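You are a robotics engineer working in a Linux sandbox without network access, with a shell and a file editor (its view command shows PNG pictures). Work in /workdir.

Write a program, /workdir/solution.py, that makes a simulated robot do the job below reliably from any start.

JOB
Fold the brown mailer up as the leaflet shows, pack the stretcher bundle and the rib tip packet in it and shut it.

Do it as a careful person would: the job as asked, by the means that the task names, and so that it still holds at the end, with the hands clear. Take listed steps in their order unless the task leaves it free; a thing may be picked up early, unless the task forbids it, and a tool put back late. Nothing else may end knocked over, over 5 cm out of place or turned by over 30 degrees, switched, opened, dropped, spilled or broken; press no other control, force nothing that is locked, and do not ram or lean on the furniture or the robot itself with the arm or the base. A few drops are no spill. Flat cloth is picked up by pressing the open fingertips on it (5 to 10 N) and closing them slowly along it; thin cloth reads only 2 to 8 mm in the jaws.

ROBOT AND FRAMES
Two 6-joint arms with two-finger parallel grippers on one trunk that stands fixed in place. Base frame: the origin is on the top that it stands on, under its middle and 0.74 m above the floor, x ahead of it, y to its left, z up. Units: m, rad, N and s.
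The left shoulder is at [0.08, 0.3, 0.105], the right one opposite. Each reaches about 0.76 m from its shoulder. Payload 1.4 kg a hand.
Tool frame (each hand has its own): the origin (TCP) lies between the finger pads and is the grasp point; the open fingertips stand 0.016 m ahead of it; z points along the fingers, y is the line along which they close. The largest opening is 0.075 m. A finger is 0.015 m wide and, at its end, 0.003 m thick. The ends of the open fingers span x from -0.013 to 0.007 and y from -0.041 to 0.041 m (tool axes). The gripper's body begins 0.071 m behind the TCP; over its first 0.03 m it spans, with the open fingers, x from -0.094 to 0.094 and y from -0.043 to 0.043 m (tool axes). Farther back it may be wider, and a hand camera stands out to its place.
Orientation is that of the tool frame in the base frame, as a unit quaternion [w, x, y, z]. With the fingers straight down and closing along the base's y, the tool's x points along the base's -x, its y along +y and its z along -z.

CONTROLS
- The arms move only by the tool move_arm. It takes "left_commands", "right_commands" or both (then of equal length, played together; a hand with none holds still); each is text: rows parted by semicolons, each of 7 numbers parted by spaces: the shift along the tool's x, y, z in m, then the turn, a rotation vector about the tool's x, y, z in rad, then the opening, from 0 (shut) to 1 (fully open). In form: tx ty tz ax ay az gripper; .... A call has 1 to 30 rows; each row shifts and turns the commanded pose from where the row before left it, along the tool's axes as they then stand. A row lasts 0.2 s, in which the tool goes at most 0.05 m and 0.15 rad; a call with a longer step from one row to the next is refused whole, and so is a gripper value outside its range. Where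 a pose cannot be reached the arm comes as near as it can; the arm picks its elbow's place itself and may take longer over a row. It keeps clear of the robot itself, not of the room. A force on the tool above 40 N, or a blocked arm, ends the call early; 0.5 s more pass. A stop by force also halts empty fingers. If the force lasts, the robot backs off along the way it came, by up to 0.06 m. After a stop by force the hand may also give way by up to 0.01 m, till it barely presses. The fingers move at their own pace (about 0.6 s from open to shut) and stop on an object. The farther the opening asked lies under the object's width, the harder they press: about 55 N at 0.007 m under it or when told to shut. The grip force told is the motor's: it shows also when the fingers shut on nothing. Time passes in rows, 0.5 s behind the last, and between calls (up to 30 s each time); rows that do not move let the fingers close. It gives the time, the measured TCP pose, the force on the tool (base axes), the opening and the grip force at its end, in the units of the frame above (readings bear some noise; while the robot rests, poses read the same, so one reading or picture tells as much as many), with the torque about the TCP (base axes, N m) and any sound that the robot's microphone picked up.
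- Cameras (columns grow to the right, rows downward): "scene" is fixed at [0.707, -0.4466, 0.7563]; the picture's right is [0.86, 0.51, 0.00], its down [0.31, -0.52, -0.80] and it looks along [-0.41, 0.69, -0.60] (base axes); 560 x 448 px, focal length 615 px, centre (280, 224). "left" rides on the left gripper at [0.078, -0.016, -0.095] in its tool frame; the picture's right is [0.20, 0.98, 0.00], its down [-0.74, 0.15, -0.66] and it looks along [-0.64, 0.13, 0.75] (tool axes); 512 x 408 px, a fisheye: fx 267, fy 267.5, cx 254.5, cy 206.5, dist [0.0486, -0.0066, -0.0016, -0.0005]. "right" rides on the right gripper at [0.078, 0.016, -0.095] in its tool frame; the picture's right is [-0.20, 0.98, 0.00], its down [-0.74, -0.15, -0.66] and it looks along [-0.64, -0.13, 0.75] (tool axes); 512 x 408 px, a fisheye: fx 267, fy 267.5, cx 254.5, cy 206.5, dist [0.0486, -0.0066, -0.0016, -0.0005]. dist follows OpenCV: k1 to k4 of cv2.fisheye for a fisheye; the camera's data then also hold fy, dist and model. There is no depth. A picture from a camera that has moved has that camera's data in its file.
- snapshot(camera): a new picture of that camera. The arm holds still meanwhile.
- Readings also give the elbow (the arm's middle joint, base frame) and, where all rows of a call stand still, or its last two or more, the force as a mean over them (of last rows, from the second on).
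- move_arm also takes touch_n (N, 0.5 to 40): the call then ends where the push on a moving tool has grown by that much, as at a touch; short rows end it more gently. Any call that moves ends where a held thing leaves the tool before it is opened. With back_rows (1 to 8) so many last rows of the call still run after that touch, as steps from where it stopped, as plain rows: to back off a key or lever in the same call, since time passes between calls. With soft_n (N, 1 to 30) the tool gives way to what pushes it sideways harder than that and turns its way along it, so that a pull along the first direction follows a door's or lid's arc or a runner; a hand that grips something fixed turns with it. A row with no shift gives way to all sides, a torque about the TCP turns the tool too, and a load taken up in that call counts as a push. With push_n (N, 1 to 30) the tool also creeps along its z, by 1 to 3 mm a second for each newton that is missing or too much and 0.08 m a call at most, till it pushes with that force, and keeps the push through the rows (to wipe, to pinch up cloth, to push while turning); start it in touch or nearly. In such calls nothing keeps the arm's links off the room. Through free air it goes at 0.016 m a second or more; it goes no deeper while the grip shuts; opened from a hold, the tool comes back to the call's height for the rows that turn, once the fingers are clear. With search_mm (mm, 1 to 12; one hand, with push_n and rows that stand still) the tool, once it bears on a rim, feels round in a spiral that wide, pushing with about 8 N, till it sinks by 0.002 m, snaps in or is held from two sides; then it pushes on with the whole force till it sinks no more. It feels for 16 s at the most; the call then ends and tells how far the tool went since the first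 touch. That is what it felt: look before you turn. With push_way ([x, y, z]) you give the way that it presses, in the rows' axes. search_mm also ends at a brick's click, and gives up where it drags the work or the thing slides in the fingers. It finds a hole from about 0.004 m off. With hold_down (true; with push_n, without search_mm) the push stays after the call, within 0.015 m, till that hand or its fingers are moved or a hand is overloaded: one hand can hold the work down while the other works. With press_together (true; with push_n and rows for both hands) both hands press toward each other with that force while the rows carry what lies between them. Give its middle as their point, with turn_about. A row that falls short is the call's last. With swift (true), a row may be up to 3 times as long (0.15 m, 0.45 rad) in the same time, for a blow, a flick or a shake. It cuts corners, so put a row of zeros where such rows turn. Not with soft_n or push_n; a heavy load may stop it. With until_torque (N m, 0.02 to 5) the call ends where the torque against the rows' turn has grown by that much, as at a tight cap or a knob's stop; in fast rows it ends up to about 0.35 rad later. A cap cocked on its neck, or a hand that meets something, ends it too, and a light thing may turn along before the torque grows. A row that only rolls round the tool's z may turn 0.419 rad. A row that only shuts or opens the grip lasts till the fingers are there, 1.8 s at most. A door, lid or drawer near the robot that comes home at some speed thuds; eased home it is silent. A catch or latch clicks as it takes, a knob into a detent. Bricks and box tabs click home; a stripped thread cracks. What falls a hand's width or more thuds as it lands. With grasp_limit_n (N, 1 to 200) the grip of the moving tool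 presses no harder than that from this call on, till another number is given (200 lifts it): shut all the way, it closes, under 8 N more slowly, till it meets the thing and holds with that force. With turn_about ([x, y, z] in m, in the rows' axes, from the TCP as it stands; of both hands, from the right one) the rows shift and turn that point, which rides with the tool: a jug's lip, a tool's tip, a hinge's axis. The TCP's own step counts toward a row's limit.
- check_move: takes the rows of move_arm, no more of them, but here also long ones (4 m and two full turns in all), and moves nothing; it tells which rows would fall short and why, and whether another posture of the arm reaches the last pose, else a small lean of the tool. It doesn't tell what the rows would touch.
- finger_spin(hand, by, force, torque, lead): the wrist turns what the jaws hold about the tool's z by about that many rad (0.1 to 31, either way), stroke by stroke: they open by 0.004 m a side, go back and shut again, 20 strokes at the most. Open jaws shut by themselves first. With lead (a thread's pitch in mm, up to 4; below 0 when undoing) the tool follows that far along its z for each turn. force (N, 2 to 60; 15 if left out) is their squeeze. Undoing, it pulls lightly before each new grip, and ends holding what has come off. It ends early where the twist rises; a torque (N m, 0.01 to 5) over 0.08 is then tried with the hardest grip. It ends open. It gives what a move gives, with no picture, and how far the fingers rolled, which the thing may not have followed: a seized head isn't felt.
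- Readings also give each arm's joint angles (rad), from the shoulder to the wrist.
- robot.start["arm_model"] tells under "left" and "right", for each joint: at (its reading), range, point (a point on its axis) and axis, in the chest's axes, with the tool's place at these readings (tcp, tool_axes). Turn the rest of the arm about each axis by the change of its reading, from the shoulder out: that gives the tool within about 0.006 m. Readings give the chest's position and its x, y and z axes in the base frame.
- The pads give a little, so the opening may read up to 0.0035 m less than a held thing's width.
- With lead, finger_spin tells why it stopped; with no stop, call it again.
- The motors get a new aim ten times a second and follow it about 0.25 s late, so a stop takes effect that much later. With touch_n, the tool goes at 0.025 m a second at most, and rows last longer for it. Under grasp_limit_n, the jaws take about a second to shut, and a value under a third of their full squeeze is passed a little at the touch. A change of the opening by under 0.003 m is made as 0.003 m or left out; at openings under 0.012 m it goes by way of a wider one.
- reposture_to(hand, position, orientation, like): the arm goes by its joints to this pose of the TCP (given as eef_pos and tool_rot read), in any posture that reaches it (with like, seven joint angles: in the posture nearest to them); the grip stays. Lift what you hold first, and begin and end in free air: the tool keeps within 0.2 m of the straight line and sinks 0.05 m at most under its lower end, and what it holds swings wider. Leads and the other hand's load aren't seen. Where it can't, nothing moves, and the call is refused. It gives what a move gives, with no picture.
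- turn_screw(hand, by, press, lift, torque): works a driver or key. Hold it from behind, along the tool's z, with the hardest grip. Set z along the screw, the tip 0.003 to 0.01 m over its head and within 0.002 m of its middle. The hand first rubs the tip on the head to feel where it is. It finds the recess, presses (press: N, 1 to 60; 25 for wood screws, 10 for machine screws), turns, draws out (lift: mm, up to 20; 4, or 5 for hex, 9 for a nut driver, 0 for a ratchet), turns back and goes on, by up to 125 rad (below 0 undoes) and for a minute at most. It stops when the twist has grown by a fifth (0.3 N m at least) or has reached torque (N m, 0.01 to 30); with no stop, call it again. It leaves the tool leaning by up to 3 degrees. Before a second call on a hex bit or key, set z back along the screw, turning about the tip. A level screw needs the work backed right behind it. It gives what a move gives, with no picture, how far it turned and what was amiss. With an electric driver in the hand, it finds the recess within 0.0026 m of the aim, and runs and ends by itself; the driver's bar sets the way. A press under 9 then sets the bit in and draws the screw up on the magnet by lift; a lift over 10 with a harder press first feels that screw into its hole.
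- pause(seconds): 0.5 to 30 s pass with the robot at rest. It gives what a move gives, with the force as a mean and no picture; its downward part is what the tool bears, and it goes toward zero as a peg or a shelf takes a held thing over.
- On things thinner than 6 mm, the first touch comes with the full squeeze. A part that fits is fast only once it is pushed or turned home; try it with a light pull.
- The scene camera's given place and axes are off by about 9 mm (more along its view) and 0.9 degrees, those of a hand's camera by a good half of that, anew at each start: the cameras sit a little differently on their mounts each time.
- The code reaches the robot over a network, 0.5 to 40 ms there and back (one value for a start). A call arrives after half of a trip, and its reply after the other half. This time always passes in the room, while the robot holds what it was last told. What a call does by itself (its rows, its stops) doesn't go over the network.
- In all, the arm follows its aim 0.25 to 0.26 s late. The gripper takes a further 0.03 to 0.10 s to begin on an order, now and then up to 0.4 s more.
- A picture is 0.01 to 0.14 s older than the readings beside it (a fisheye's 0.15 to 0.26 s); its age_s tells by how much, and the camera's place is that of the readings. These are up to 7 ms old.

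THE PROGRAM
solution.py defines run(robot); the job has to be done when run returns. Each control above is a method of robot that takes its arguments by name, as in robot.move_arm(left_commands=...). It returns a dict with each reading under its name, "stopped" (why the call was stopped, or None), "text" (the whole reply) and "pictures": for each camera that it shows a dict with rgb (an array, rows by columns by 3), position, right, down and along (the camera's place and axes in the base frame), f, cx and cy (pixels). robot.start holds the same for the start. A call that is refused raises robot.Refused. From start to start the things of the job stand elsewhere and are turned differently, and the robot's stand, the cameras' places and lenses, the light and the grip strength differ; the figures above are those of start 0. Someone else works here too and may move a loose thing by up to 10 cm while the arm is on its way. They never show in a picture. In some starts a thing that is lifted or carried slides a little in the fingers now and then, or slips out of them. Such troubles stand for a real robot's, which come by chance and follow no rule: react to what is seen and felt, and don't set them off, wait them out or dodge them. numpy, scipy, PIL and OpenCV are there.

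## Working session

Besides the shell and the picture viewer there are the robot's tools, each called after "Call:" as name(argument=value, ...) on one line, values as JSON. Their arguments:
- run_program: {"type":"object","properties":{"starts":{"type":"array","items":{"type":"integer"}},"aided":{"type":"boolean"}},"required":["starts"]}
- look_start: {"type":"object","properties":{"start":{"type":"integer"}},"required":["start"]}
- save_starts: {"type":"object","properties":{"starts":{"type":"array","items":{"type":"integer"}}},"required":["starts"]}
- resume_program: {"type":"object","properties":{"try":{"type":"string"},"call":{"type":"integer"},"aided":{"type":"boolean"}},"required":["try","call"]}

Start 0 reads:
time_s: 0.0
left_eef_pos: [0.3975, 0.295, 0.114]
left_tool_rot: [-0.006, -0.001, 1.0, -0.004]
left_contact_force: [-1.2, 0.0, -0.3]
left_moment: [0.01, 0.04, 0.01]
left_width: 0.075
left_gripper_force: 0.1
left_joint angles: [0.009, 0.442, 0.0, 1.33, 1.382, 1.562, 0.01]
left_elbow: [0.1929, 0.2989, 0.344]
right_eef_pos: [0.3951, -0.2949, 0.1208]
right_tool_rot: [-0.018, 0.0, 1.0, 0.005]
right_contact_force: [0.4, 0.0, 0.4]
right_moment: [0.02, 0.03, -0.02]
right_width: 0.075
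right_gripper_force: 0.0
right_joint angles: [0.009, 0.457, 0.0, 1.285, 1.436, 1.562, 0.01]
right_elbow: [0.1959, -0.299, 0.3421]
chest position: [0.0, 0.0001, 0.1049]
chest axes: [[1.0, 0.0, 0.0], [0.0, 1.0, 0.0], [0.0, 0.0, 1.0]]
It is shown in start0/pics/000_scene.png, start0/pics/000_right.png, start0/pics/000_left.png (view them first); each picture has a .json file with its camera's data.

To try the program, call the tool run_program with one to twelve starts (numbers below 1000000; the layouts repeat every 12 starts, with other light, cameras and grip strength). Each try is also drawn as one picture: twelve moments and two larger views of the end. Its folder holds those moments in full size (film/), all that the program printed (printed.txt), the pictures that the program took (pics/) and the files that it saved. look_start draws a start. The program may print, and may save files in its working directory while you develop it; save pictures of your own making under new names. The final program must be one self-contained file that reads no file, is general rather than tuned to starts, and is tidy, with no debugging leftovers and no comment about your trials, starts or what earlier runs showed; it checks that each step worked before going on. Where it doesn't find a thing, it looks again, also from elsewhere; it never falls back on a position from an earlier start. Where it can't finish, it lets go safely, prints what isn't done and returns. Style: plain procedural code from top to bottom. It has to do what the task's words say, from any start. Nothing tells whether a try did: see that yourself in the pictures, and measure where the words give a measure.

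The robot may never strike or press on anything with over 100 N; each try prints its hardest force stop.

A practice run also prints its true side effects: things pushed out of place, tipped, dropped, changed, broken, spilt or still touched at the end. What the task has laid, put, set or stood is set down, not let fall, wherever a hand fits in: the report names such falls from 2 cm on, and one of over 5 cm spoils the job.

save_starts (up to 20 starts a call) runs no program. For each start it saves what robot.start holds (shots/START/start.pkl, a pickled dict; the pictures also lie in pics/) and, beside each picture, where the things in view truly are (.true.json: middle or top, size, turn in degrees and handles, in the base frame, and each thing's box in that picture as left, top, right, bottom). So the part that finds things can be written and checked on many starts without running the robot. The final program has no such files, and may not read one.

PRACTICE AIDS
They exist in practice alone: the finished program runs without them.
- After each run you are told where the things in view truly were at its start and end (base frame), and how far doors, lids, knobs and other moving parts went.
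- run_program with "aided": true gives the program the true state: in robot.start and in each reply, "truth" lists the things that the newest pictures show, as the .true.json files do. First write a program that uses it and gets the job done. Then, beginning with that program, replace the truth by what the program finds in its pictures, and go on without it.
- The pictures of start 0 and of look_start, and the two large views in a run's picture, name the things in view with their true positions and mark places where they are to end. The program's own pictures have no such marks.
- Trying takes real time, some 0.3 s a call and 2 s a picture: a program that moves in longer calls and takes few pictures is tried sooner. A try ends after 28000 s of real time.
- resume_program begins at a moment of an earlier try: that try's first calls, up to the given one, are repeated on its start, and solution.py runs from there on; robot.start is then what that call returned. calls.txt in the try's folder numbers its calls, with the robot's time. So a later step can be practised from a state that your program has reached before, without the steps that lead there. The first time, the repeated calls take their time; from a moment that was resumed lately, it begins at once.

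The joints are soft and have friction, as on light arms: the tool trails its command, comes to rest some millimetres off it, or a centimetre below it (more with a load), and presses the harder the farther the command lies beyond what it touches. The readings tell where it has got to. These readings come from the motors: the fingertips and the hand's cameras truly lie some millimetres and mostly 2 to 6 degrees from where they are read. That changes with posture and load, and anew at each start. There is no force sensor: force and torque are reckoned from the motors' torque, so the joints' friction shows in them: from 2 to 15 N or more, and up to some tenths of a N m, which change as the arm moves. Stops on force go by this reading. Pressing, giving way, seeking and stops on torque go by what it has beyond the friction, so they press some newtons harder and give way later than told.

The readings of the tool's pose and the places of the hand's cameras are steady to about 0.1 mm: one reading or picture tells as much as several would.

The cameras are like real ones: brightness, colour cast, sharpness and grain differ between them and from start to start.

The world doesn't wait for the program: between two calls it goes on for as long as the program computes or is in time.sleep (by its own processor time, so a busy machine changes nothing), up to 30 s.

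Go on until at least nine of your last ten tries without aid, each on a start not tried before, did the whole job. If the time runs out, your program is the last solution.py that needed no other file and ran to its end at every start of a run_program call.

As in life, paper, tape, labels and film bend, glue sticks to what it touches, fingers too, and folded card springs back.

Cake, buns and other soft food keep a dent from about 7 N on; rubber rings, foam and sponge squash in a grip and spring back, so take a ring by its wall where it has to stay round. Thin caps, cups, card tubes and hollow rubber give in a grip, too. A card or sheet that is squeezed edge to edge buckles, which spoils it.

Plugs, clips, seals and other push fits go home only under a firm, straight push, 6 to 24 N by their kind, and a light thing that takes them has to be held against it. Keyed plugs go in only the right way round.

```bash
cd /workdir; ls -laR . | head -50; cat start0/pics/*.json; nproc; free -g; python3 -V
```

```text
.:
total 16
drwxr-xr-x  4 agent agent 4096 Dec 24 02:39 .
drwxr-xr-x 22 root  root  4096 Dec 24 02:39 ..
drwxr-xr-x  2 agent agent 4096 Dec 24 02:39 pics
drwxr-xr-x  3 agent agent 4096 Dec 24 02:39 start0

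./pics:
total 8
drwxr-xr-x 2 agent agent 4096 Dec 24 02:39 .
drwxr-xr-x 4 agent agent 4096 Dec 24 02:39 ..

./start0:
total 12
drwxr-xr-x 3 agent agent 4096 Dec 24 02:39 .
drwxr-xr-x 4 agent agent 4096 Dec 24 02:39 ..
drwxr-xr-x 2 agent agent 4096 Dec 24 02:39 pics

./start0/pics:
total 936
drwxr-xr-x 2 agent agent   4096 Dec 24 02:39 .
drwxr-xr-x 3 agent agent   4096 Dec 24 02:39 ..
-rw-r--r-- 1 agent agent    276 Jan  1  1970 000_left.json
-rw-r--r-- 1 agent agent 262873 Jan  1  1970 000_left.png
-rw-r--r-- 1 agent agent    279 Jan  1  1970 000_right.json
-rw-r--r-- 1 agent agent 255992 Jan  1  1970 000_right.png
-rw-r--r-- 1 agent agent    197 Jan  1  1970 000_scene.json
-rw-r--r-- 1 agent agent 413181 Jan  1  1970 000_scene.png
{"position": [0.3206, 0.2799, 0.2097], "right": [-0.204, 0.9789, -0.0072], "down": [0.7473, 0.1605, 0.6449], "along": [0.6325, 0.1261, -0.7643], "f": 267.0, "cx": 254.5, "cy": 206.5, "fy": 267.5, "dist": [0.0486, -0.0066, -0.0016, -0.0005], "model": "fisheye", "age_s": 0.193}{"position": [0.3211, -0.2803, 0.2197], "right": [0.2041, 0.9789, -0.0009], "down": [0.7629, -0.1585, 0.6269], "along": [0.6135, -0.1287, -0.7791], "f": 267.0, "cx": 254.5, "cy": 206.5, "fy": 267.5, "dist": [0.0486, -0.0066, -0.0016, -0.0005], "model": "fisheye", "age_s": 0.191}{"position": [0.707, -0.4466, 0.7563], "right": [0.8591, 0.5119, 0.0], "down": [0.3079, -0.5167, -0.7989], "along": [-0.4089, 0.6863, -0.6015], "f": 615.4, "cx": 280.0, "cy": 224.0, "age_s": 0.095}2
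               total        used        free      shared  buff/cache   available
Mem:               3           0           3           0           0           3
Swap:              0           0           0
Python 3.13.15
```

View /workdir/start0/pics/000_scene.png

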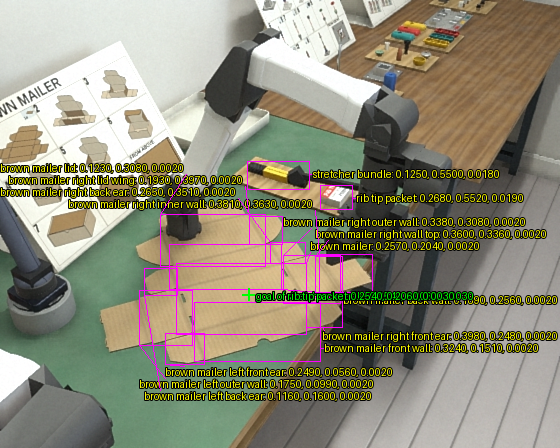

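View /workdir/start0/pics/000_right.png

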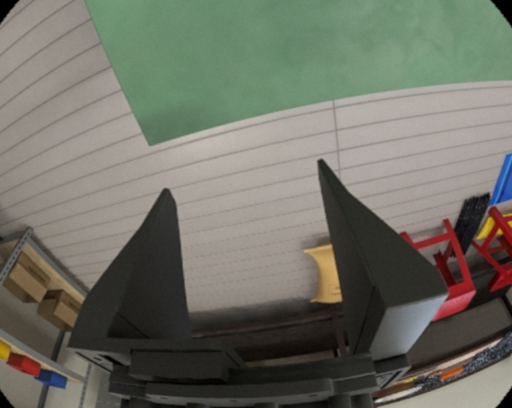

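View /workdir/start0/pics/000_left.png

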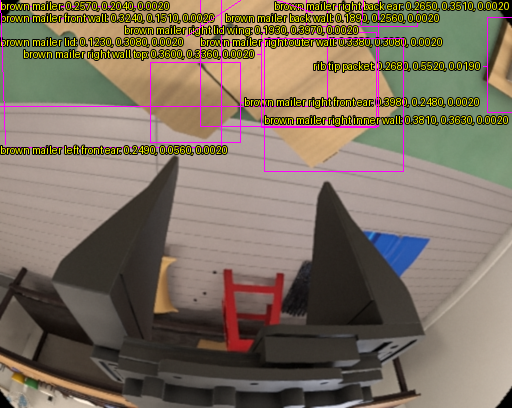

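Call:
save_starts(starts=[0,1,2,3,4,5,6,7,8,9,10,11])

```text
shots/0: start.pkl, pics/000_scene.true.json, pics/000_right.true.json, pics/000_left.true.json
shots/1: start.pkl, pics/000_scene.true.json, pics/000_right.true.json, pics/000_left.true.json
shots/2: start.pkl, pics/000_scene.true.json, pics/000_right.true.json, pics/000_left.true.json
shots/3: start.pkl, pics/000_scene.true.json, pics/000_right.true.json, pics/000_left.true.json
shots/4: start.pkl, pics/000_scene.true.json, pics/000_right.true.json, pics/000_left.true.json
shots/5: start.pkl, pics/000_scene.true.json, pics/000_right.true.json, pics/000_left.true.json
shots/6: start.pkl, pics/000_scene.true.json, pics/000_right.true.json, pics/000_left.true.json
shots/7: start.pkl, pics/000_scene.true.json, pics/000_right.true.json, pics/000_left.true.json
shots/8: start.pkl, pics/000_scene.true.json, pics/000_right.true.json, pics/000_left.true.json
shots/9: start.pkl, pics/000_scene.true.json, pics/000_right.true.json, pics/000_left.true.json
shots/10: start.pkl, pics/000_scene.true.json, pics/000_right.true.json, pics/000_left.true.json
shots/11: start.pkl, pics/000_scene.true.json, pics/000_right.true.json, pics/000_left.true.json
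```

Call:
look_start(start=1)

```text
time_s: 0.0
left_eef_pos: [0.3972, 0.2954, 0.113]
left_tool_rot: [-0.007, -0.002, 1.0, -0.004]
left_contact_force: [0.0, 0.1, 0.7]
left_moment: [-0.01, 0.02, -0.01]
left_width: 0.0751
left_gripper_force: 0.1
left_joint angles: [0.009, 0.442, 0.0, 1.335, 1.381, 1.562, 0.01]
left_elbow: [0.193, 0.2991, 0.3442]
right_eef_pos: [0.3973, -0.2956, 0.1194]
right_tool_rot: [-0.016, 0.004, 1.0, 0.004]
right_contact_force: [-0.1, -0.1, 0.2]
right_moment: [0.01, 0.0, 0.0]
right_width: 0.0751
right_gripper_force: 0.1
right_joint angles: [0.007, 0.459, 0.0, 1.286, 1.428, 1.562, 0.014]
right_elbow: [0.1971, -0.2992, 0.342]
chest position: [0.0001, 0.0001, 0.1051]
chest axes: [[1.0, 0.0, 0.0], [0.0, 1.0, 0.0], [0.0, 0.0, 1.0]]
pictures: runs/002_start1/pics/000_scene.png, runs/002_start1/pics/000_right.png, runs/002_start1/pics/000_left.png
```

```bash
cd /workdir; ls -R shots/0; cat shots/0/pics/000_scene.true.json; python3 -c "
import pickle
s=pickle.load(open('shots/0/start.pkl','rb'))
for k,v in s.items():
    if k!='pictures': print(k, v)
for k,v in s['pictures'].items(): print(k, {a:b for a,b in v.items() if a!='rgb'})
"
```

```text
shots/0:
pics
start.pkl

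shots/0/pics:
000_left.json
000_left.png
000_left.true.json
000_right.json
000_right.png
000_right.true.json
000_scene.json
000_scene.png
000_scene.true.json
{"time_s": 0.0, "things": [{"name": "brown mailer", "centre": [0.257, 0.204, 0.002], "size": [0.201, 0.108, 0.003], "yaw": 52.0, "tilt": 0, "foot_top_z": [0.0, 0.003], "box": [176, 263, 306, 334]}, {"name": "stretcher bundle", "centre": [0.125, 0.55, 0.018], "size": [0.144, 0.022, 0.018], "yaw": -177.0, "tilt": 0, "foot_top_z": [0.009, 0.027], "box": [247, 161, 309, 189]}, {"name": "brown mailer inside", "top": [0.254, 0.206, 0.003], "size": [0.157, 0.081], "yaw": 52.0}, {"name": "rib tip packet", "centre": [0.268, 0.552, 0.019], "size": [0.07, 0.045, 0.019], "yaw": 94.0, "tilt": 0, "foot_top_z": [0.009, 0.028], "box": [320, 185, 352, 209]}, {"name": "brown mailer right front ear", "centre": [0.398, 0.248, 0.002], "handles": [[0.406, 0.264, 0.002]], "moves": "turns", "axis": [0.79, -0.62, 0.0], "pivot": [0.385, 0.227, 0.002], "now": -0.0, "shut_open": [90.0, 0.0], "box": [306, 297, 342, 327]}, {"name": "brown mailer right wall top", "centre": [0.36, 0.336, 0.002], "moves": "turns", "axis": [0.79, -0.62, 0.0], "pivot": [0.358, 0.333, 0.002], "now": 0.0, "shut_open": [90.0, 0.0], "box": [315, 256, 342, 293]}, {"name": "brown mailer right outer wall", "centre": [0.338, 0.308, 0.002], "moves": "turns", "axis": [0.79, -0.62, 0.0], "pivot": [0.319, 0.283, 0.002], "now": -0.0, "shut_open": [90.0, 0.0], "box": [283, 255, 340, 303]}, {"name": "brown mailer right inner wall", "centre": [0.381, 0.363, 0.002], "handles": [[0.395, 0.381, 0.002]], "moves": "turns", "axis": [0.79, -0.62, 0.0], "pivot": [0.362, 0.338, 0.002], "now": 0.0, "shut_open": [90.0, 0.0], "box": [319, 254, 372, 292]}, {"name": "brown mailer right back ear",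 "centre": [0.265, 0.351, 0.002], "handles": [[0.279, 0.363, 0.002]], "moves": "turns", "axis": [0.79, -0.62, 0.0], "pivot": [0.249, 0.334, 0.002], "now": 0.0, "shut_open": [90.0, 0.0], "box": [270, 242, 305, 263]}, {"name": "brown mailer front wall", "centre": [0.324, 0.151, 0.002], "moves": "turns", "axis": [-0.62, -0.79, 0.0], "pivot": [0.3, 0.171, 0.002], "now": 0.0, "shut_open": [90.0, 0.0], "box": [194, 302, 320, 361]}, {"name": "brown mailer back wall", "centre": [0.189, 0.256, 0.002], "moves": "turns", "axis": [0.62, 0.79, 0.0], "pivot": [0.214, 0.237, 0.002], "now": -0.0, "shut_open": [90.0, 0.0], "box": [169, 244, 281, 289]}, {"name": "brown mailer right lid wing", "centre": [0.193, 0.397, 0.002], "handles": [[0.198, 0.421, 0.002]], "moves": "turns", "axis": [0.79, -0.62, 0.0], "pivot": [0.18, 0.378, 0.002], "now": 0.0, "shut_open": [90.0, 0.0], "box": [249, 216, 282, 244]}, {"name": "brown mailer lid", "centre": [0.123, 0.308, 0.002], "moves": "turns", "axis": [0.62, 0.79, 0.0], "pivot": [0.165, 0.276, 0.002], "now": -0.0, "shut_open": [90.0, 0.0], "box": [160, 214, 265, 266]}, {"name": "brown mailer left front ear", "centre": [0.249, 0.056, 0.002], "handles": [[0.234, 0.044, 0.002]], "moves": "turns", "axis": [-0.79, 0.62, 0.0], "pivot": [0.265, 0.074, 0.002], "now": -0.0, "shut_open": [90.0, 0.0], "box": [165, 333, 204, 364]}, {"name": "brown mailer left outer wall", "centre": [0.175, 0.099, 0.002], "moves": "turns", "axis": [-0.79, 0.62, 0.0], "pivot": [0.195, 0.124, 0.002], "now": -0.0, "shut_open": [90.0, 0.0], "box": [139, 290, 192, 345]}, {"name": "brown mailer left back ear", "centre": [0.116, 0.16, 0.002], "handles": [[0.108, 0.143, 0.002]], "moves": "turns", "axis": [-0.79, 0.62, 0.0], "pivot": [0.129, 0.18, 0.002], "now": 0.0, "shut_open": [90.0, 0.0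], "box": [144, 268, 177, 295]}]}stopped None
text time_s: 0.0
left_eef_pos: [0.3975, 0.295, 0.114]
left_tool_rot: [-0.006, -0.001, 1.0, -0.004]
left_contact_force: [-1.2, 0.0, -0.3]
left_moment: [0.01, 0.04, 0.01]
left_width: 0.075
left_gripper_force: 0.1
left_joint angles: [0.009, 0.442, 0.0, 1.33, 1.382, 1.562, 0.01]
left_elbow: [0.1929, 0.2989, 0.344]
right_eef_pos: [0.3951, -0.2949, 0.1208]
right_tool_rot: [-0.018, 0.0, 1.0, 0.005]
right_contact_force: [0.4, 0.0, 0.4]
right_moment: [0.02, 0.03, -0.02]
right_width: 0.075
right_gripper_force: 0.0
right_joint angles: [0.009, 0.457, 0.0, 1.285, 1.436, 1.562, 0.01]
right_elbow: [0.1959, -0.299, 0.3421]
chest position: [0.0, 0.0001, 0.1049]
chest axes: [[1.0, 0.0, 0.0], [0.0, 1.0, 0.0], [0.0, 0.0, 1.0]]
time_s 0.0
left_eef_pos [0.3975, 0.295, 0.114]
left_tool_rot [-0.006, -0.001, 1.0, -0.004]
left_contact_force [-1.2, 0.0, -0.3]
left_moment [0.01, 0.04, 0.01]
left_width 0.075
left_gripper_force 0.1
left_joint angles [0.009, 0.442, 0.0, 1.33, 1.382, 1.562, 0.01]
left_elbow [0.1929, 0.2989, 0.344]
right_eef_pos [0.3951, -0.2949, 0.1208]
right_tool_rot [-0.018, 0.0, 1.0, 0.005]
right_contact_force [0.4, 0.0, 0.4]
right_moment [0.02, 0.03, -0.02]
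right_width 0.075
right_gripper_force 0.0
right_joint angles [0.009, 0.457, 0.0, 1.285, 1.436, 1.562, 0.01]
right_elbow [0.1959, -0.299, 0.3421]
chest position [0.0, 0.0001, 0.1049]
chest axes [[1.0, 0.0, 0.0], [0.0, 1.0, 0.0], [0.0, 0.0, 1.0]]
arm_model {'left': {'at': [0.0089, 0.44139, 0.0, 1.33012, 1.38282, 1.56224, 0.011], 'range': [[-2.58309, 3.01942], [-1.53589, 2.05949], [0.0, 0.0], [0.03491, 3.05433], [-1.53589, 1.53589], [0.03491, 3.10669], [-2.05949, 2.05949]], 'point': [[0.06, 0.3, -0.0409], [0.08, 0.2998, 0.0], [0.08, 0.2998, 0.0], [0.1928, 0.2988, 0.2387], [0.4448, 0.2966, 0.2487], [0.4834, 0.2963, 0.1742], [0.4434, 0.2963, 0.1394]], 'axis': [[0.0, 0.0, -1.0], [0.0088, 1.0, 0.0], [0.0, 0.0, 0.0], [0.0088, 1.0, 0.0], [0.0088, 1.0, 0.0], [0.9999, -0.0088, -0.0127], [0.0128, 0.0085, 0.9999]], 'slides': [False, False, False, False, False, False, False], 'tcp': [0.3978, 0.2951, 0.009], 'tool_axes': [[-0.9999, -0.0022, 0.0128], [-0.0023, 1.0, -0.0085], [-0.0128, -0.0085, -0.9999]]}, 'right': {'at': [0.00925, 0.4564, 0.0, 1.28543, 1.43693, 1.56207, 0.0096], 'range': [[-2.58309, 3.01942], [-1.53589, 2.05949], [0.0, 0.0], [0.03491, 3.05433], [-1.53589, 1.53589], [0.03491, 3.10669], [-2.05949, 2.05949]], 'point': [[0.06, -0.3, -0.0409], [0.08, -0.2998, 0.0], [0.08, -0.2998, 0.0], [0.1964, -0.2987, 0.237], [0.448, -0.2964, 0.2544], [0.4847, -0.2961, 0.179], [0.4439, -0.2961, 0.1452]], 'axis': [[0.0, 0.0, 1.0], [-0.0093, 1.0, 0.0], [0.0, 0.0, 0.0], [-0.0093, 1.0, 0.0], [-0.0093, 1.0, 0.0], [-0.9993, -0.0093, 0.0372], [-0.0372, 0.0085, -0.9993]], 'slides': [False, False, False, False, False, False, False], 'tcp': [0.3951, -0.295, 0.0159], 'tool_axes': [[-0.9993, 0.0003, 0.0372], [0.0007, 1.0, 0.0084], [-0.0372, 0.0085, -0.9993]]}}
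scene {'position': array([ 0.707 , -0.4466,  0.7563]), 'right': array([0.8591, 0.5119, 0.    ]), 'down': array([ 0.3079, -0.5167, -0.7989]), 'along': array([-0.4089,  0.6863, -0.6015]), 'f': 615.4, 'cx': 280.0, 'cy': 224.0, 'age_s': 0.095}
right {'position': array([ 0.3211, -0.2803,  0.2197]), 'right': array([ 2.041e-01,  9.789e-01, -9.000e-04]), 'down': array([ 0.7629, -0.1585,  0.6269]), 'along': array([ 0.6135, -0.1287, -0.7791]), 'f': 267.0, 'cx': 254.5, 'cy': 206.5, 'fy': 267.5, 'dist': array([ 0.0486, -0.0066, -0.0016, -0.0005]), 'model': 'fisheye', 'age_s': 0.191}
left {'position': array([0.3206, 0.2799, 0.2097]), 'right': array([-0.204 ,  0.9789, -0.0072]), 'down': array([0.7473, 0.1605, 0.6449]), 'along': array([ 0.6325,  0.1261, -0.7643]), 'f': 267.0, 'cx': 254.5, 'cy': 206.5, 'fy': 267.5, 'dist': array([ 0.0486, -0.0066, -0.0016, -0.0005]), 'model': 'fisheye', 'age_s': 0.193}
```

```bash
cd /workdir; python3 -c "
from PIL import Image
for g in range(3):
    W=Image.new('RGB',(1120*1,896))
    for i in range(4):
        W.paste(Image.open(f'shots/{g*4+i}/pics/000_scene.png'),((i%2)*560,(i//2)*448))
    W=W.resize((1680,1344),Image.LANCZOS)
    W.save(f'pics/sc{g}.png')
"
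```

```text
(no output)
```

View /workdir/pics/sc0.png

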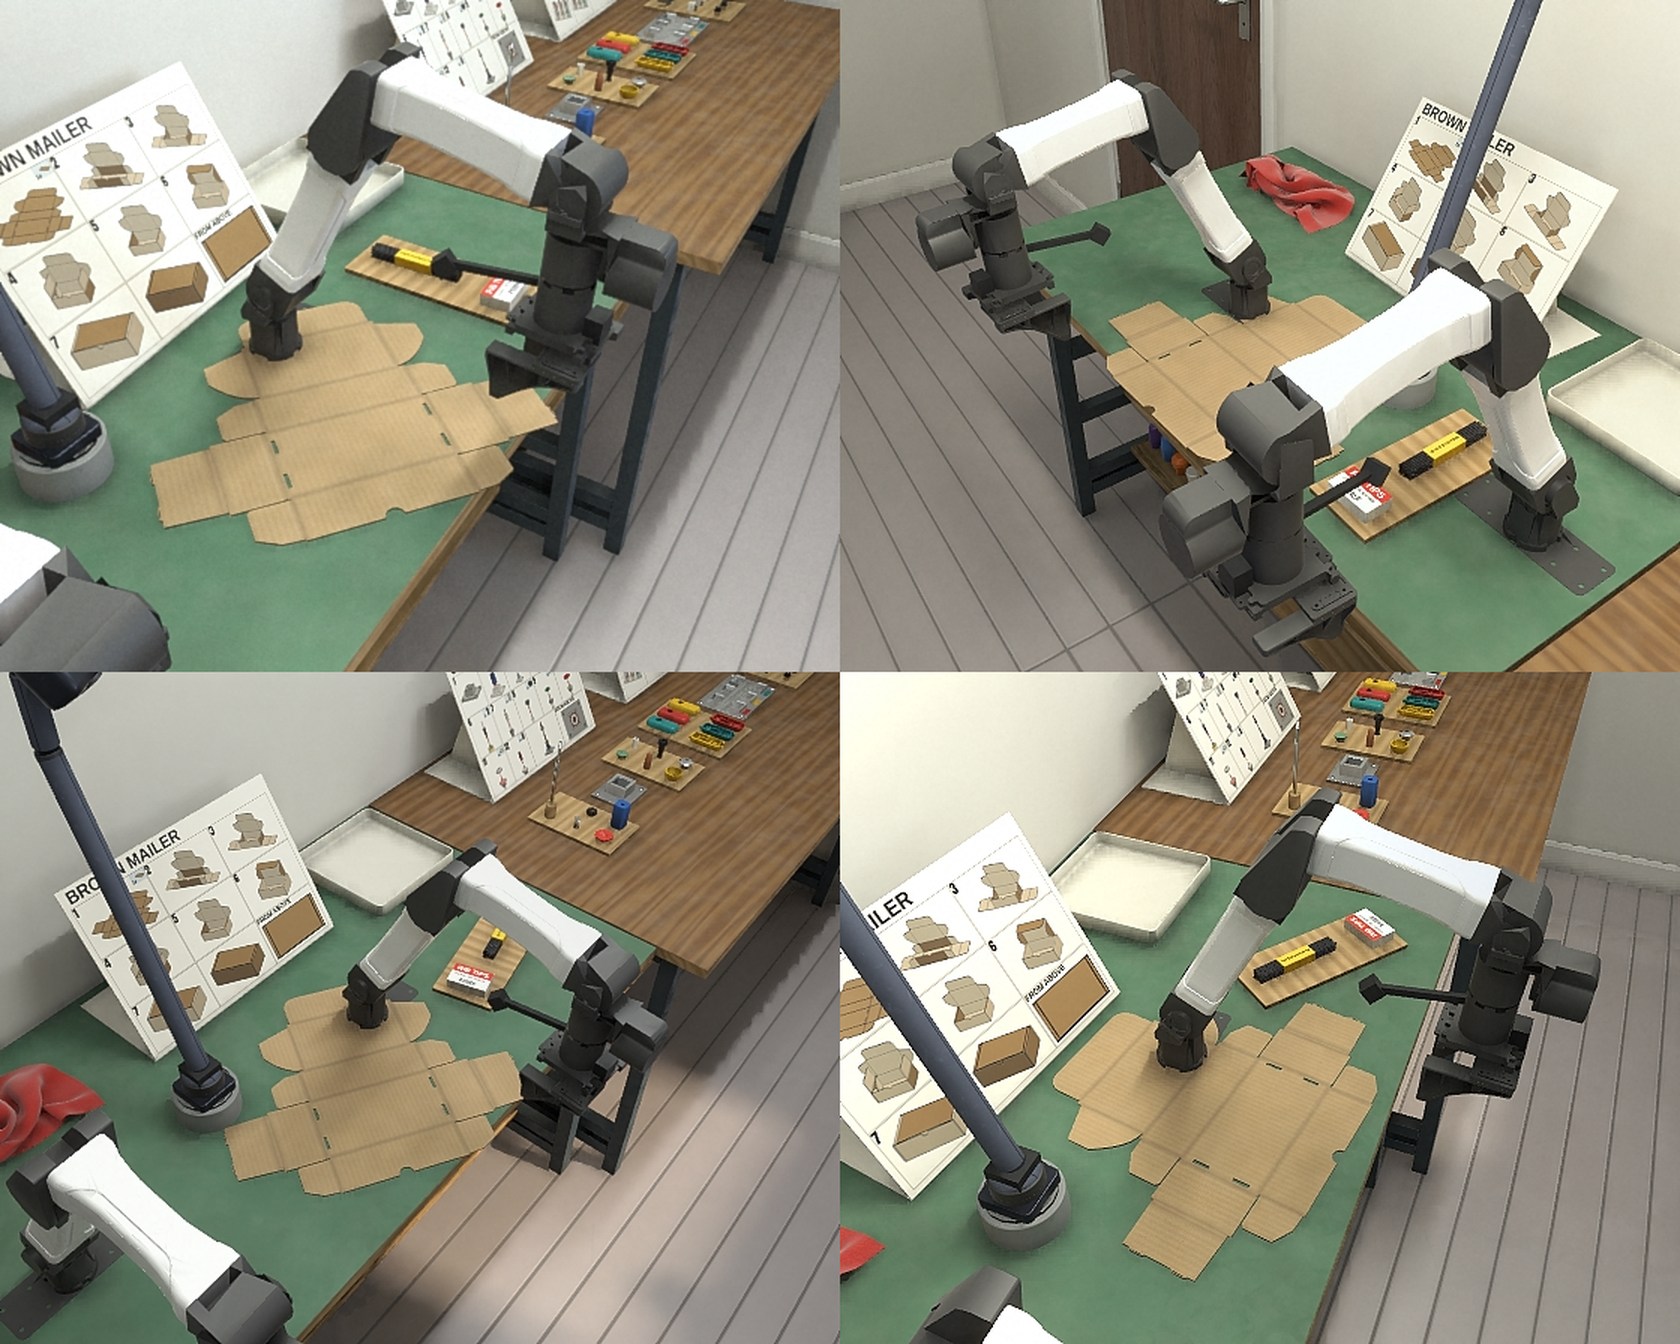

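View /workdir/pics/sc1.png

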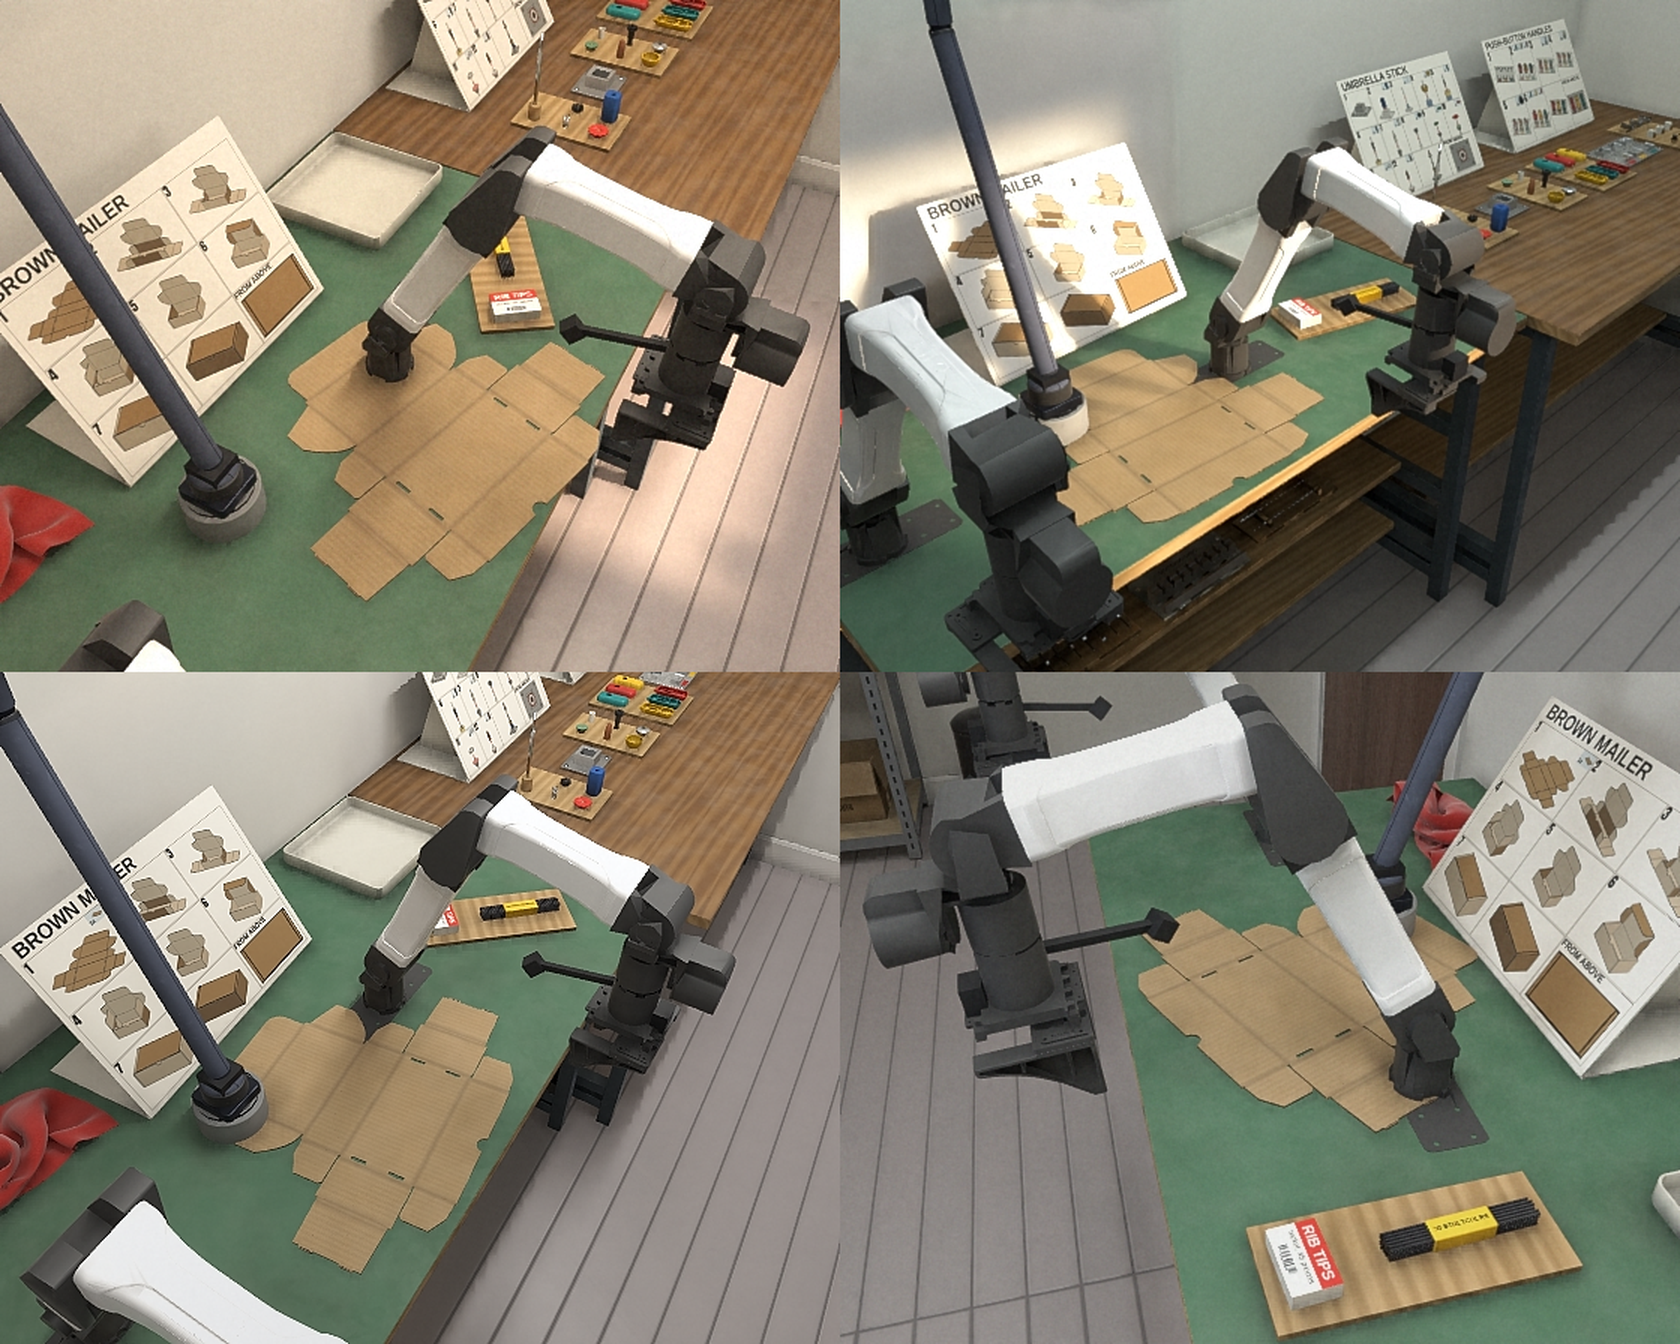

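View /workdir/pics/sc2.png

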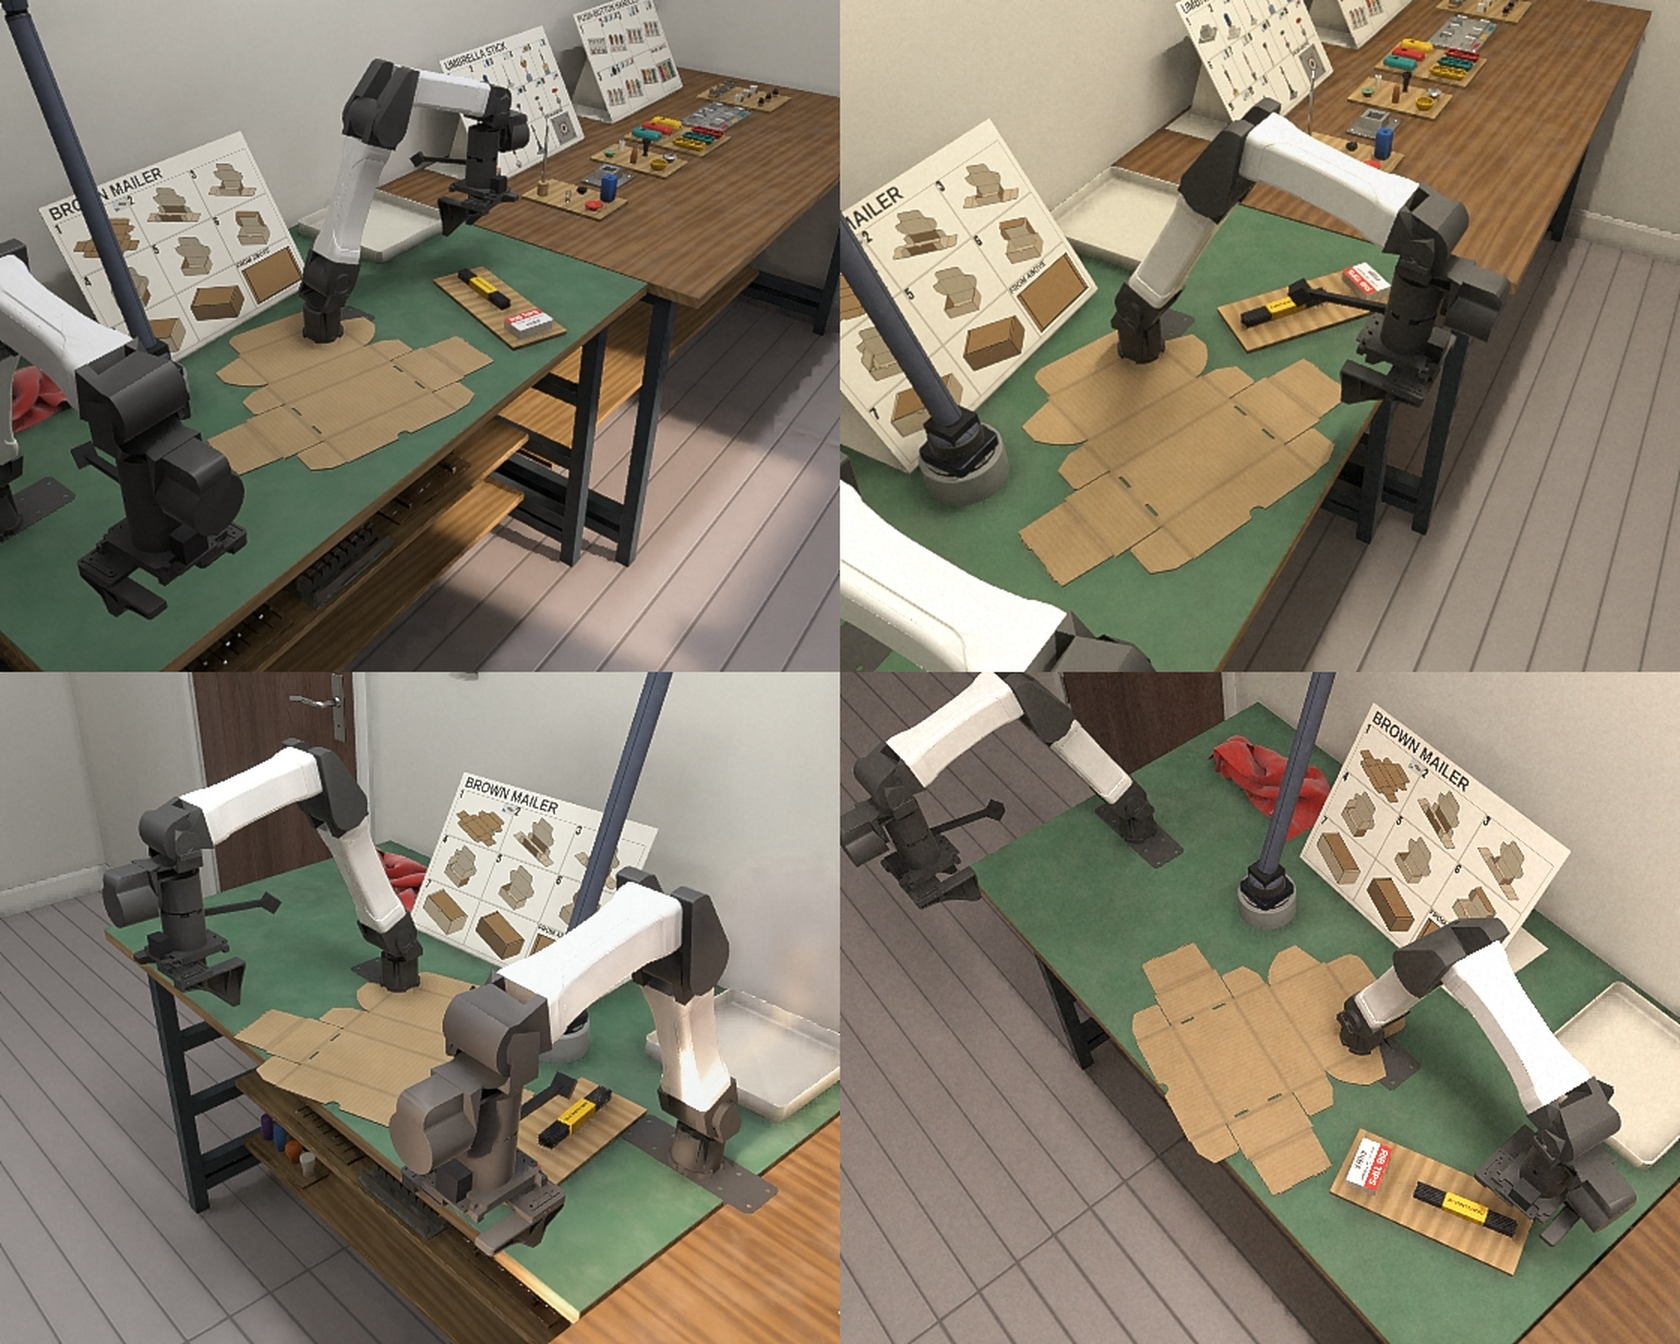

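```bash
cd /workdir; python3 -c "
import json,pickle
for s in range(12):
    T={}
    for c in ['scene','left','right']:
        for t in json.load(open(f'shots/{s}/pics/000_{c}.true.json'))['things']: T[t['name']]=t
    st=pickle.load(open(f'shots/{s}/start.pkl','rb'))
    print(s, 'cam',st['pictures']['scene']['position'], st['pictures']['scene']['f'], st['chest position'], st['left_eef_pos'], st['right_eef_pos'])
    for n,t in T.items():
        if 'moves' not in t: print('   ',n,t.get('centre',t.get('top')),t['size'],t['yaw'])
    print('    lid', T.get('brown mailer lid',{}).get('centre'), len(T))
"
```

```text
0 cam [ 0.707  -0.4466  0.7563] 615.4 [0.0, 0.0001, 0.1049] [0.3975, 0.295, 0.114] [0.3951, -0.2949, 0.1208]
    brown mailer [0.257, 0.204, 0.002] [0.201, 0.108, 0.003] 52.0
    stretcher bundle [0.125, 0.55, 0.018] [0.144, 0.022, 0.018] -177.0
    brown mailer inside [0.254, 0.206, 0.003] [0.157, 0.081] 52.0
    rib tip packet [0.268, 0.552, 0.019] [0.07, 0.045, 0.019] 94.0
    lid [0.123, 0.308, 0.002] 16
1 cam [0.7738 0.7495 0.8519] 615.4 [0.0001, 0.0001, 0.1051] [0.3972, 0.2954, 0.113] [0.3973, -0.2956, 0.1194]
    brown mailer [0.209, -0.174, 0.002] [0.201, 0.108, 0.003] 92.0
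    stretcher bundle [0.059, 0.146, 0.018] [0.144, 0.022, 0.018] -179.0
    brown mailer inside [0.205, -0.174, 0.003] [0.157, 0.081] 92.0
    rib tip packet [0.202, 0.144, 0.019] [0.07, 0.045, 0.019] 92.0
    goods board [0.104, 0.146, 0.005] [0.11, 0.27, 0.009] 89.0
    lid None 16
2 cam [ 0.7713 -0.4896  1.1426] 615.4 [-0.0, -0.0, 0.1051] [0.3973, 0.295, 0.1075] [0.396, -0.2954, 0.1201]
    brown mailer [0.21, 0.158, 0.002] [0.201, 0.108, 0.003] 59.0
    stretcher bundle [0.123, 0.602, 0.018] [0.144, 0.022, 0.018] 104.0
    brown mailer inside [0.206, 0.161, 0.003] [0.157, 0.081] 59.0
    rib tip packet [0.154, 0.462, 0.019] [0.07, 0.045, 0.019] 15.0
    goods board [0.133, 0.558, 0.005] [0.11, 0.27, 0.009] 12.0
    lid [0.065, 0.246, 0.002] 16
3 cam [ 0.4533 -0.437   0.8702] 581.0 [-0.0002, -0.0, 0.1051] [0.3974, 0.2949, 0.1126] [0.3971, -0.2953, 0.1191]
    brown mailer [0.202, 0.228, 0.002] [0.201, 0.108, 0.003] 82.0
    stretcher bundle [0.144, 0.534, 0.018] [0.144, 0.022, 0.018] -124.0
    brown mailer inside [0.198, 0.228, 0.003] [0.157, 0.081] 82.0
    rib tip packet [0.228, 0.649, 0.019] [0.07, 0.045, 0.019] 147.0
    lid None 16
4 cam [ 0.4994 -0.3692  0.9008] 564.9 [0.0, -0.0, 0.1053] [0.3984, 0.2952, 0.1126] [0.3972, -0.295, 0.1193]
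    brown mailer [0.231, 0.214, 0.002] [0.201, 0.108, 0.003] 75.0
    stretcher bundle [0.092, 0.596, 0.018] [0.144, 0.022, 0.018] 126.0
    brown mailer inside [0.227, 0.215, 0.003] [0.157, 0.081] 75.0
    rib tip packet [0.172, 0.478, 0.019] [0.07, 0.045, 0.019] 37.0
    lid None 16
5 cam [ 1.0208 -0.5775  0.8339] 615.4 [-0.0001, -0.0, 0.1051] [0.3975, 0.2952, 0.1139] [0.3967, -0.2947, 0.1195]
    brown mailer [0.166, 0.118, 0.002] [0.201, 0.108, 0.003] 87.0
    stretcher bundle [0.071, 0.634, 0.018] [0.144, 0.022, 0.018] 77.0
    brown mailer inside [0.162, 0.118, 0.003] [0.157, 0.081] 87.0
    rib tip packet [0.034, 0.496, 0.019] [0.07, 0.045, 0.019] -12.0
    lid None 16
6 cam [ 0.5343 -0.3752  0.8802] 501.5 [0.0001, -0.0, 0.105] [0.3963, 0.2953, 0.1133] [0.3976, -0.2953, 0.1195]
    brown mailer [0.213, 0.127, 0.002] [0.201, 0.108, 0.003] 96.0
    stretcher bundle [0.155, 0.599, 0.018] [0.144, 0.022, 0.018] 43.0
    brown mailer inside [0.209, 0.126, 0.003] [0.157, 0.081] 96.0
    rib tip packet [0.048, 0.504, 0.019] [0.07, 0.045, 0.019] -46.0
    lid None 16
7 cam [0.3993 0.9216 0.6298] 584.0 [0.0001, -0.0001, 0.1049] [0.3985, 0.2953, 0.107] [0.3973, -0.2952, 0.119]
    brown mailer [0.179, 0.129, 0.002] [0.201, 0.108, 0.003] 113.0
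    stretcher bundle [0.109, 0.504, 0.018] [0.144, 0.022, 0.018] -178.0
    brown mailer inside [0.176, 0.128, 0.003] [0.157, 0.081] 113.0
    rib tip packet [0.252, 0.505, 0.019] [0.07, 0.045, 0.019] 93.0
    goods board [0.154, 0.504, 0.005] [0.11, 0.27, 0.009] 90.0
    lid None 16
8 cam [ 1.0314 -0.6318  0.8256] 615.4 [0.0001, -0.0001, 0.1052] [0.0679, 0.6622, 0.0971] [0.3949, -0.2957, 0.1229]
    brown mailer [0.236, 0.198, 0.002] [0.201, 0.108, 0.003] 77.0
    stretcher bundle [0.196, 0.577, 0.018] [0.144, 0.022, 0.018] 160.0
    brown mailer inside [0.232, 0.199, 0.003] [0.157, 0.081] 77.0
    rib tip packet [0.329, 0.523, 0.019] [0.07, 0.045, 0.019] 71.0
    goods board [0.238, 0.56, 0.005] [0.11, 0.27, 0.009] 68.0
    white tray [-0.145, 0.665, 0.015] [0.23, 0.23, 0.03] 90.0
    short shaft [0.035, 1.025, 0.097] [0.008, 0.008, 0.175] 90.0
    buffer spring [0.1, 1.025, 0.022] [0.012, 0.012, 0.026] 90.0
    red rosette [0.165, 1.025, 0.021] [0.038, 0.038, 0.003] 90.0
    lid None 16
9 cam [ 0.6396 -0.4412  0.8285] 571.4 [0.0001, 0.0001, 0.1051] [0.3981, 0.2954, 0.1046] [0.3979, -0.2957, 0.1194]
    brown mailer [0.242, 0.159, 0.002] [0.201, 0.108, 0.003] 69.0
    stretcher bundle [0.211, 0.468, 0.018] [0.144, 0.022, 0.018] -124.0
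    brown mailer inside [0.238, 0.16, 0.003] [0.157, 0.081] 69.0
    rib tip packet [0.296, 0.584, 0.019] [0.07, 0.045, 0.019] 147.0
    goods board [0.238, 0.505, 0.005] [0.11, 0.27, 0.009] 144.0
    lid [0.084, 0.219, 0.002] 16
10 cam [0.9161 0.7786 0.8025] 615.4 [0.0, 0.0, 0.1049] [0.3963, 0.2953, 0.1173] [0.3937, -0.2957, 0.1243]
    brown mailer [0.238, -0.134, 0.002] [0.201, 0.108, 0.003] 110.0
    stretcher bundle [0.125, 0.153, 0.018] [0.144, 0.022, 0.018] -172.0
    brown mailer inside [0.234, -0.135, 0.003] [0.157, 0.081] 110.0
    rib tip packet [0.267, 0.168, 0.019] [0.07, 0.045, 0.019] 99.0
    goods board [0.17, 0.158, 0.005] [0.11, 0.27, 0.009] 96.0
    lid [0.079, -0.192, 0.002] 16
11 cam [0.6555 0.8112 1.2394] 615.4 [0.0, 0.0, 0.105] [0.0696, 0.6625, 0.1004] [0.3961, -0.2955, 0.1199]
    brown mailer [0.242, 0.194, 0.002] [0.201, 0.108, 0.003] 78.0
    stretcher bundle [0.154, 0.603, 0.018] [0.144, 0.022, 0.018] 115.0
    brown mailer inside [0.238, 0.195, 0.003] [0.157, 0.081] 78.0
    rib tip packet [0.21, 0.471, 0.019] [0.07, 0.045, 0.019] 26.0
    goods board [0.172, 0.561, 0.005] [0.11, 0.27, 0.009] 23.0
    white tray [-0.195, 0.615, 0.015] [0.23, 0.23, 0.03] 90.0
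    buffer spring [0.05, 0.975, 0.022] [0.012, 0.012, 0.026] 90.0
    short shaft [-0.015, 0.975, 0.097] [0.008, 0.008, 0.175] 90.0
    red rosette [0.115, 0.975, 0.021] [0.038, 0.038, 0.003] 90.0
    peg board [0.05, 1.005, 0.02] [0.125, 0.2, 0.039] 90.0
    square blue handle [0.115, 1.035, 0.037] [0.03, 0.03, 0.056] 90.0
    lid None 16
```

```bash
cd /workdir; python3 -c "import mujoco" ; pip list 2>/dev/null | head -40; which gcc g++ cc; cat > solution.py <<'EOF'
import numpy as np, time, json
from scipy.spatial.transform import Rotation as Rot
from PIL import Image
def qR(q): return Rot.from_quat([q[1],q[2],q[3],q[0]]).as_matrix()
def run(robot):
    s=robot.start
    print([a for a in dir(robot) if not a.startswith('_')])
    print(json.dumps(s.get('truth')))
    t=time.time()
    r=robot.move_arm(left_commands="0 0 -0.04 0 0 0 1;0 0 -0.04 0 0 0 1;0 0 -0.04 0 0 0 1;0.04 0 0 0 0 0 1;0.04 0 0 0 0 0 1;0.04 0 0 0 0 0 1")
    print(time.time()-t, r.keys(), r['pictures'].keys())
    print(r['text'])
    print(json.dumps(r.get('truth')))
    t=time.time()
    r=robot.move_arm(left_commands="0 0 0 0 0 0 1")
    print(time.time()-t, r['text'])
    r=robot.move_arm(left_commands="0 0 0 0 0 0 1")
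    print(time.time()-t, r['text'])
    r=robot.snapshot(camera='left')
    print(time.time()-t, r['text'], r.keys())
    print(json.dumps(r.get('truth')))
    r=robot.check_move(left_commands="0 0 0 0 1.2 0 1")
    print(r)
    r=robot.pause(seconds=0.5)
    print(r)
EOF
```

```text
which: no gcc in (/usr/local/sbin:/usr/local/bin:/usr/sbin:/usr/bin:/sbin:/bin)
which: no g++ in (/usr/local/sbin:/usr/local/bin:/usr/sbin:/usr/bin:/sbin:/bin)
which: no cc in (/usr/local/sbin:/usr/local/bin:/usr/sbin:/usr/bin:/sbin:/bin)
```

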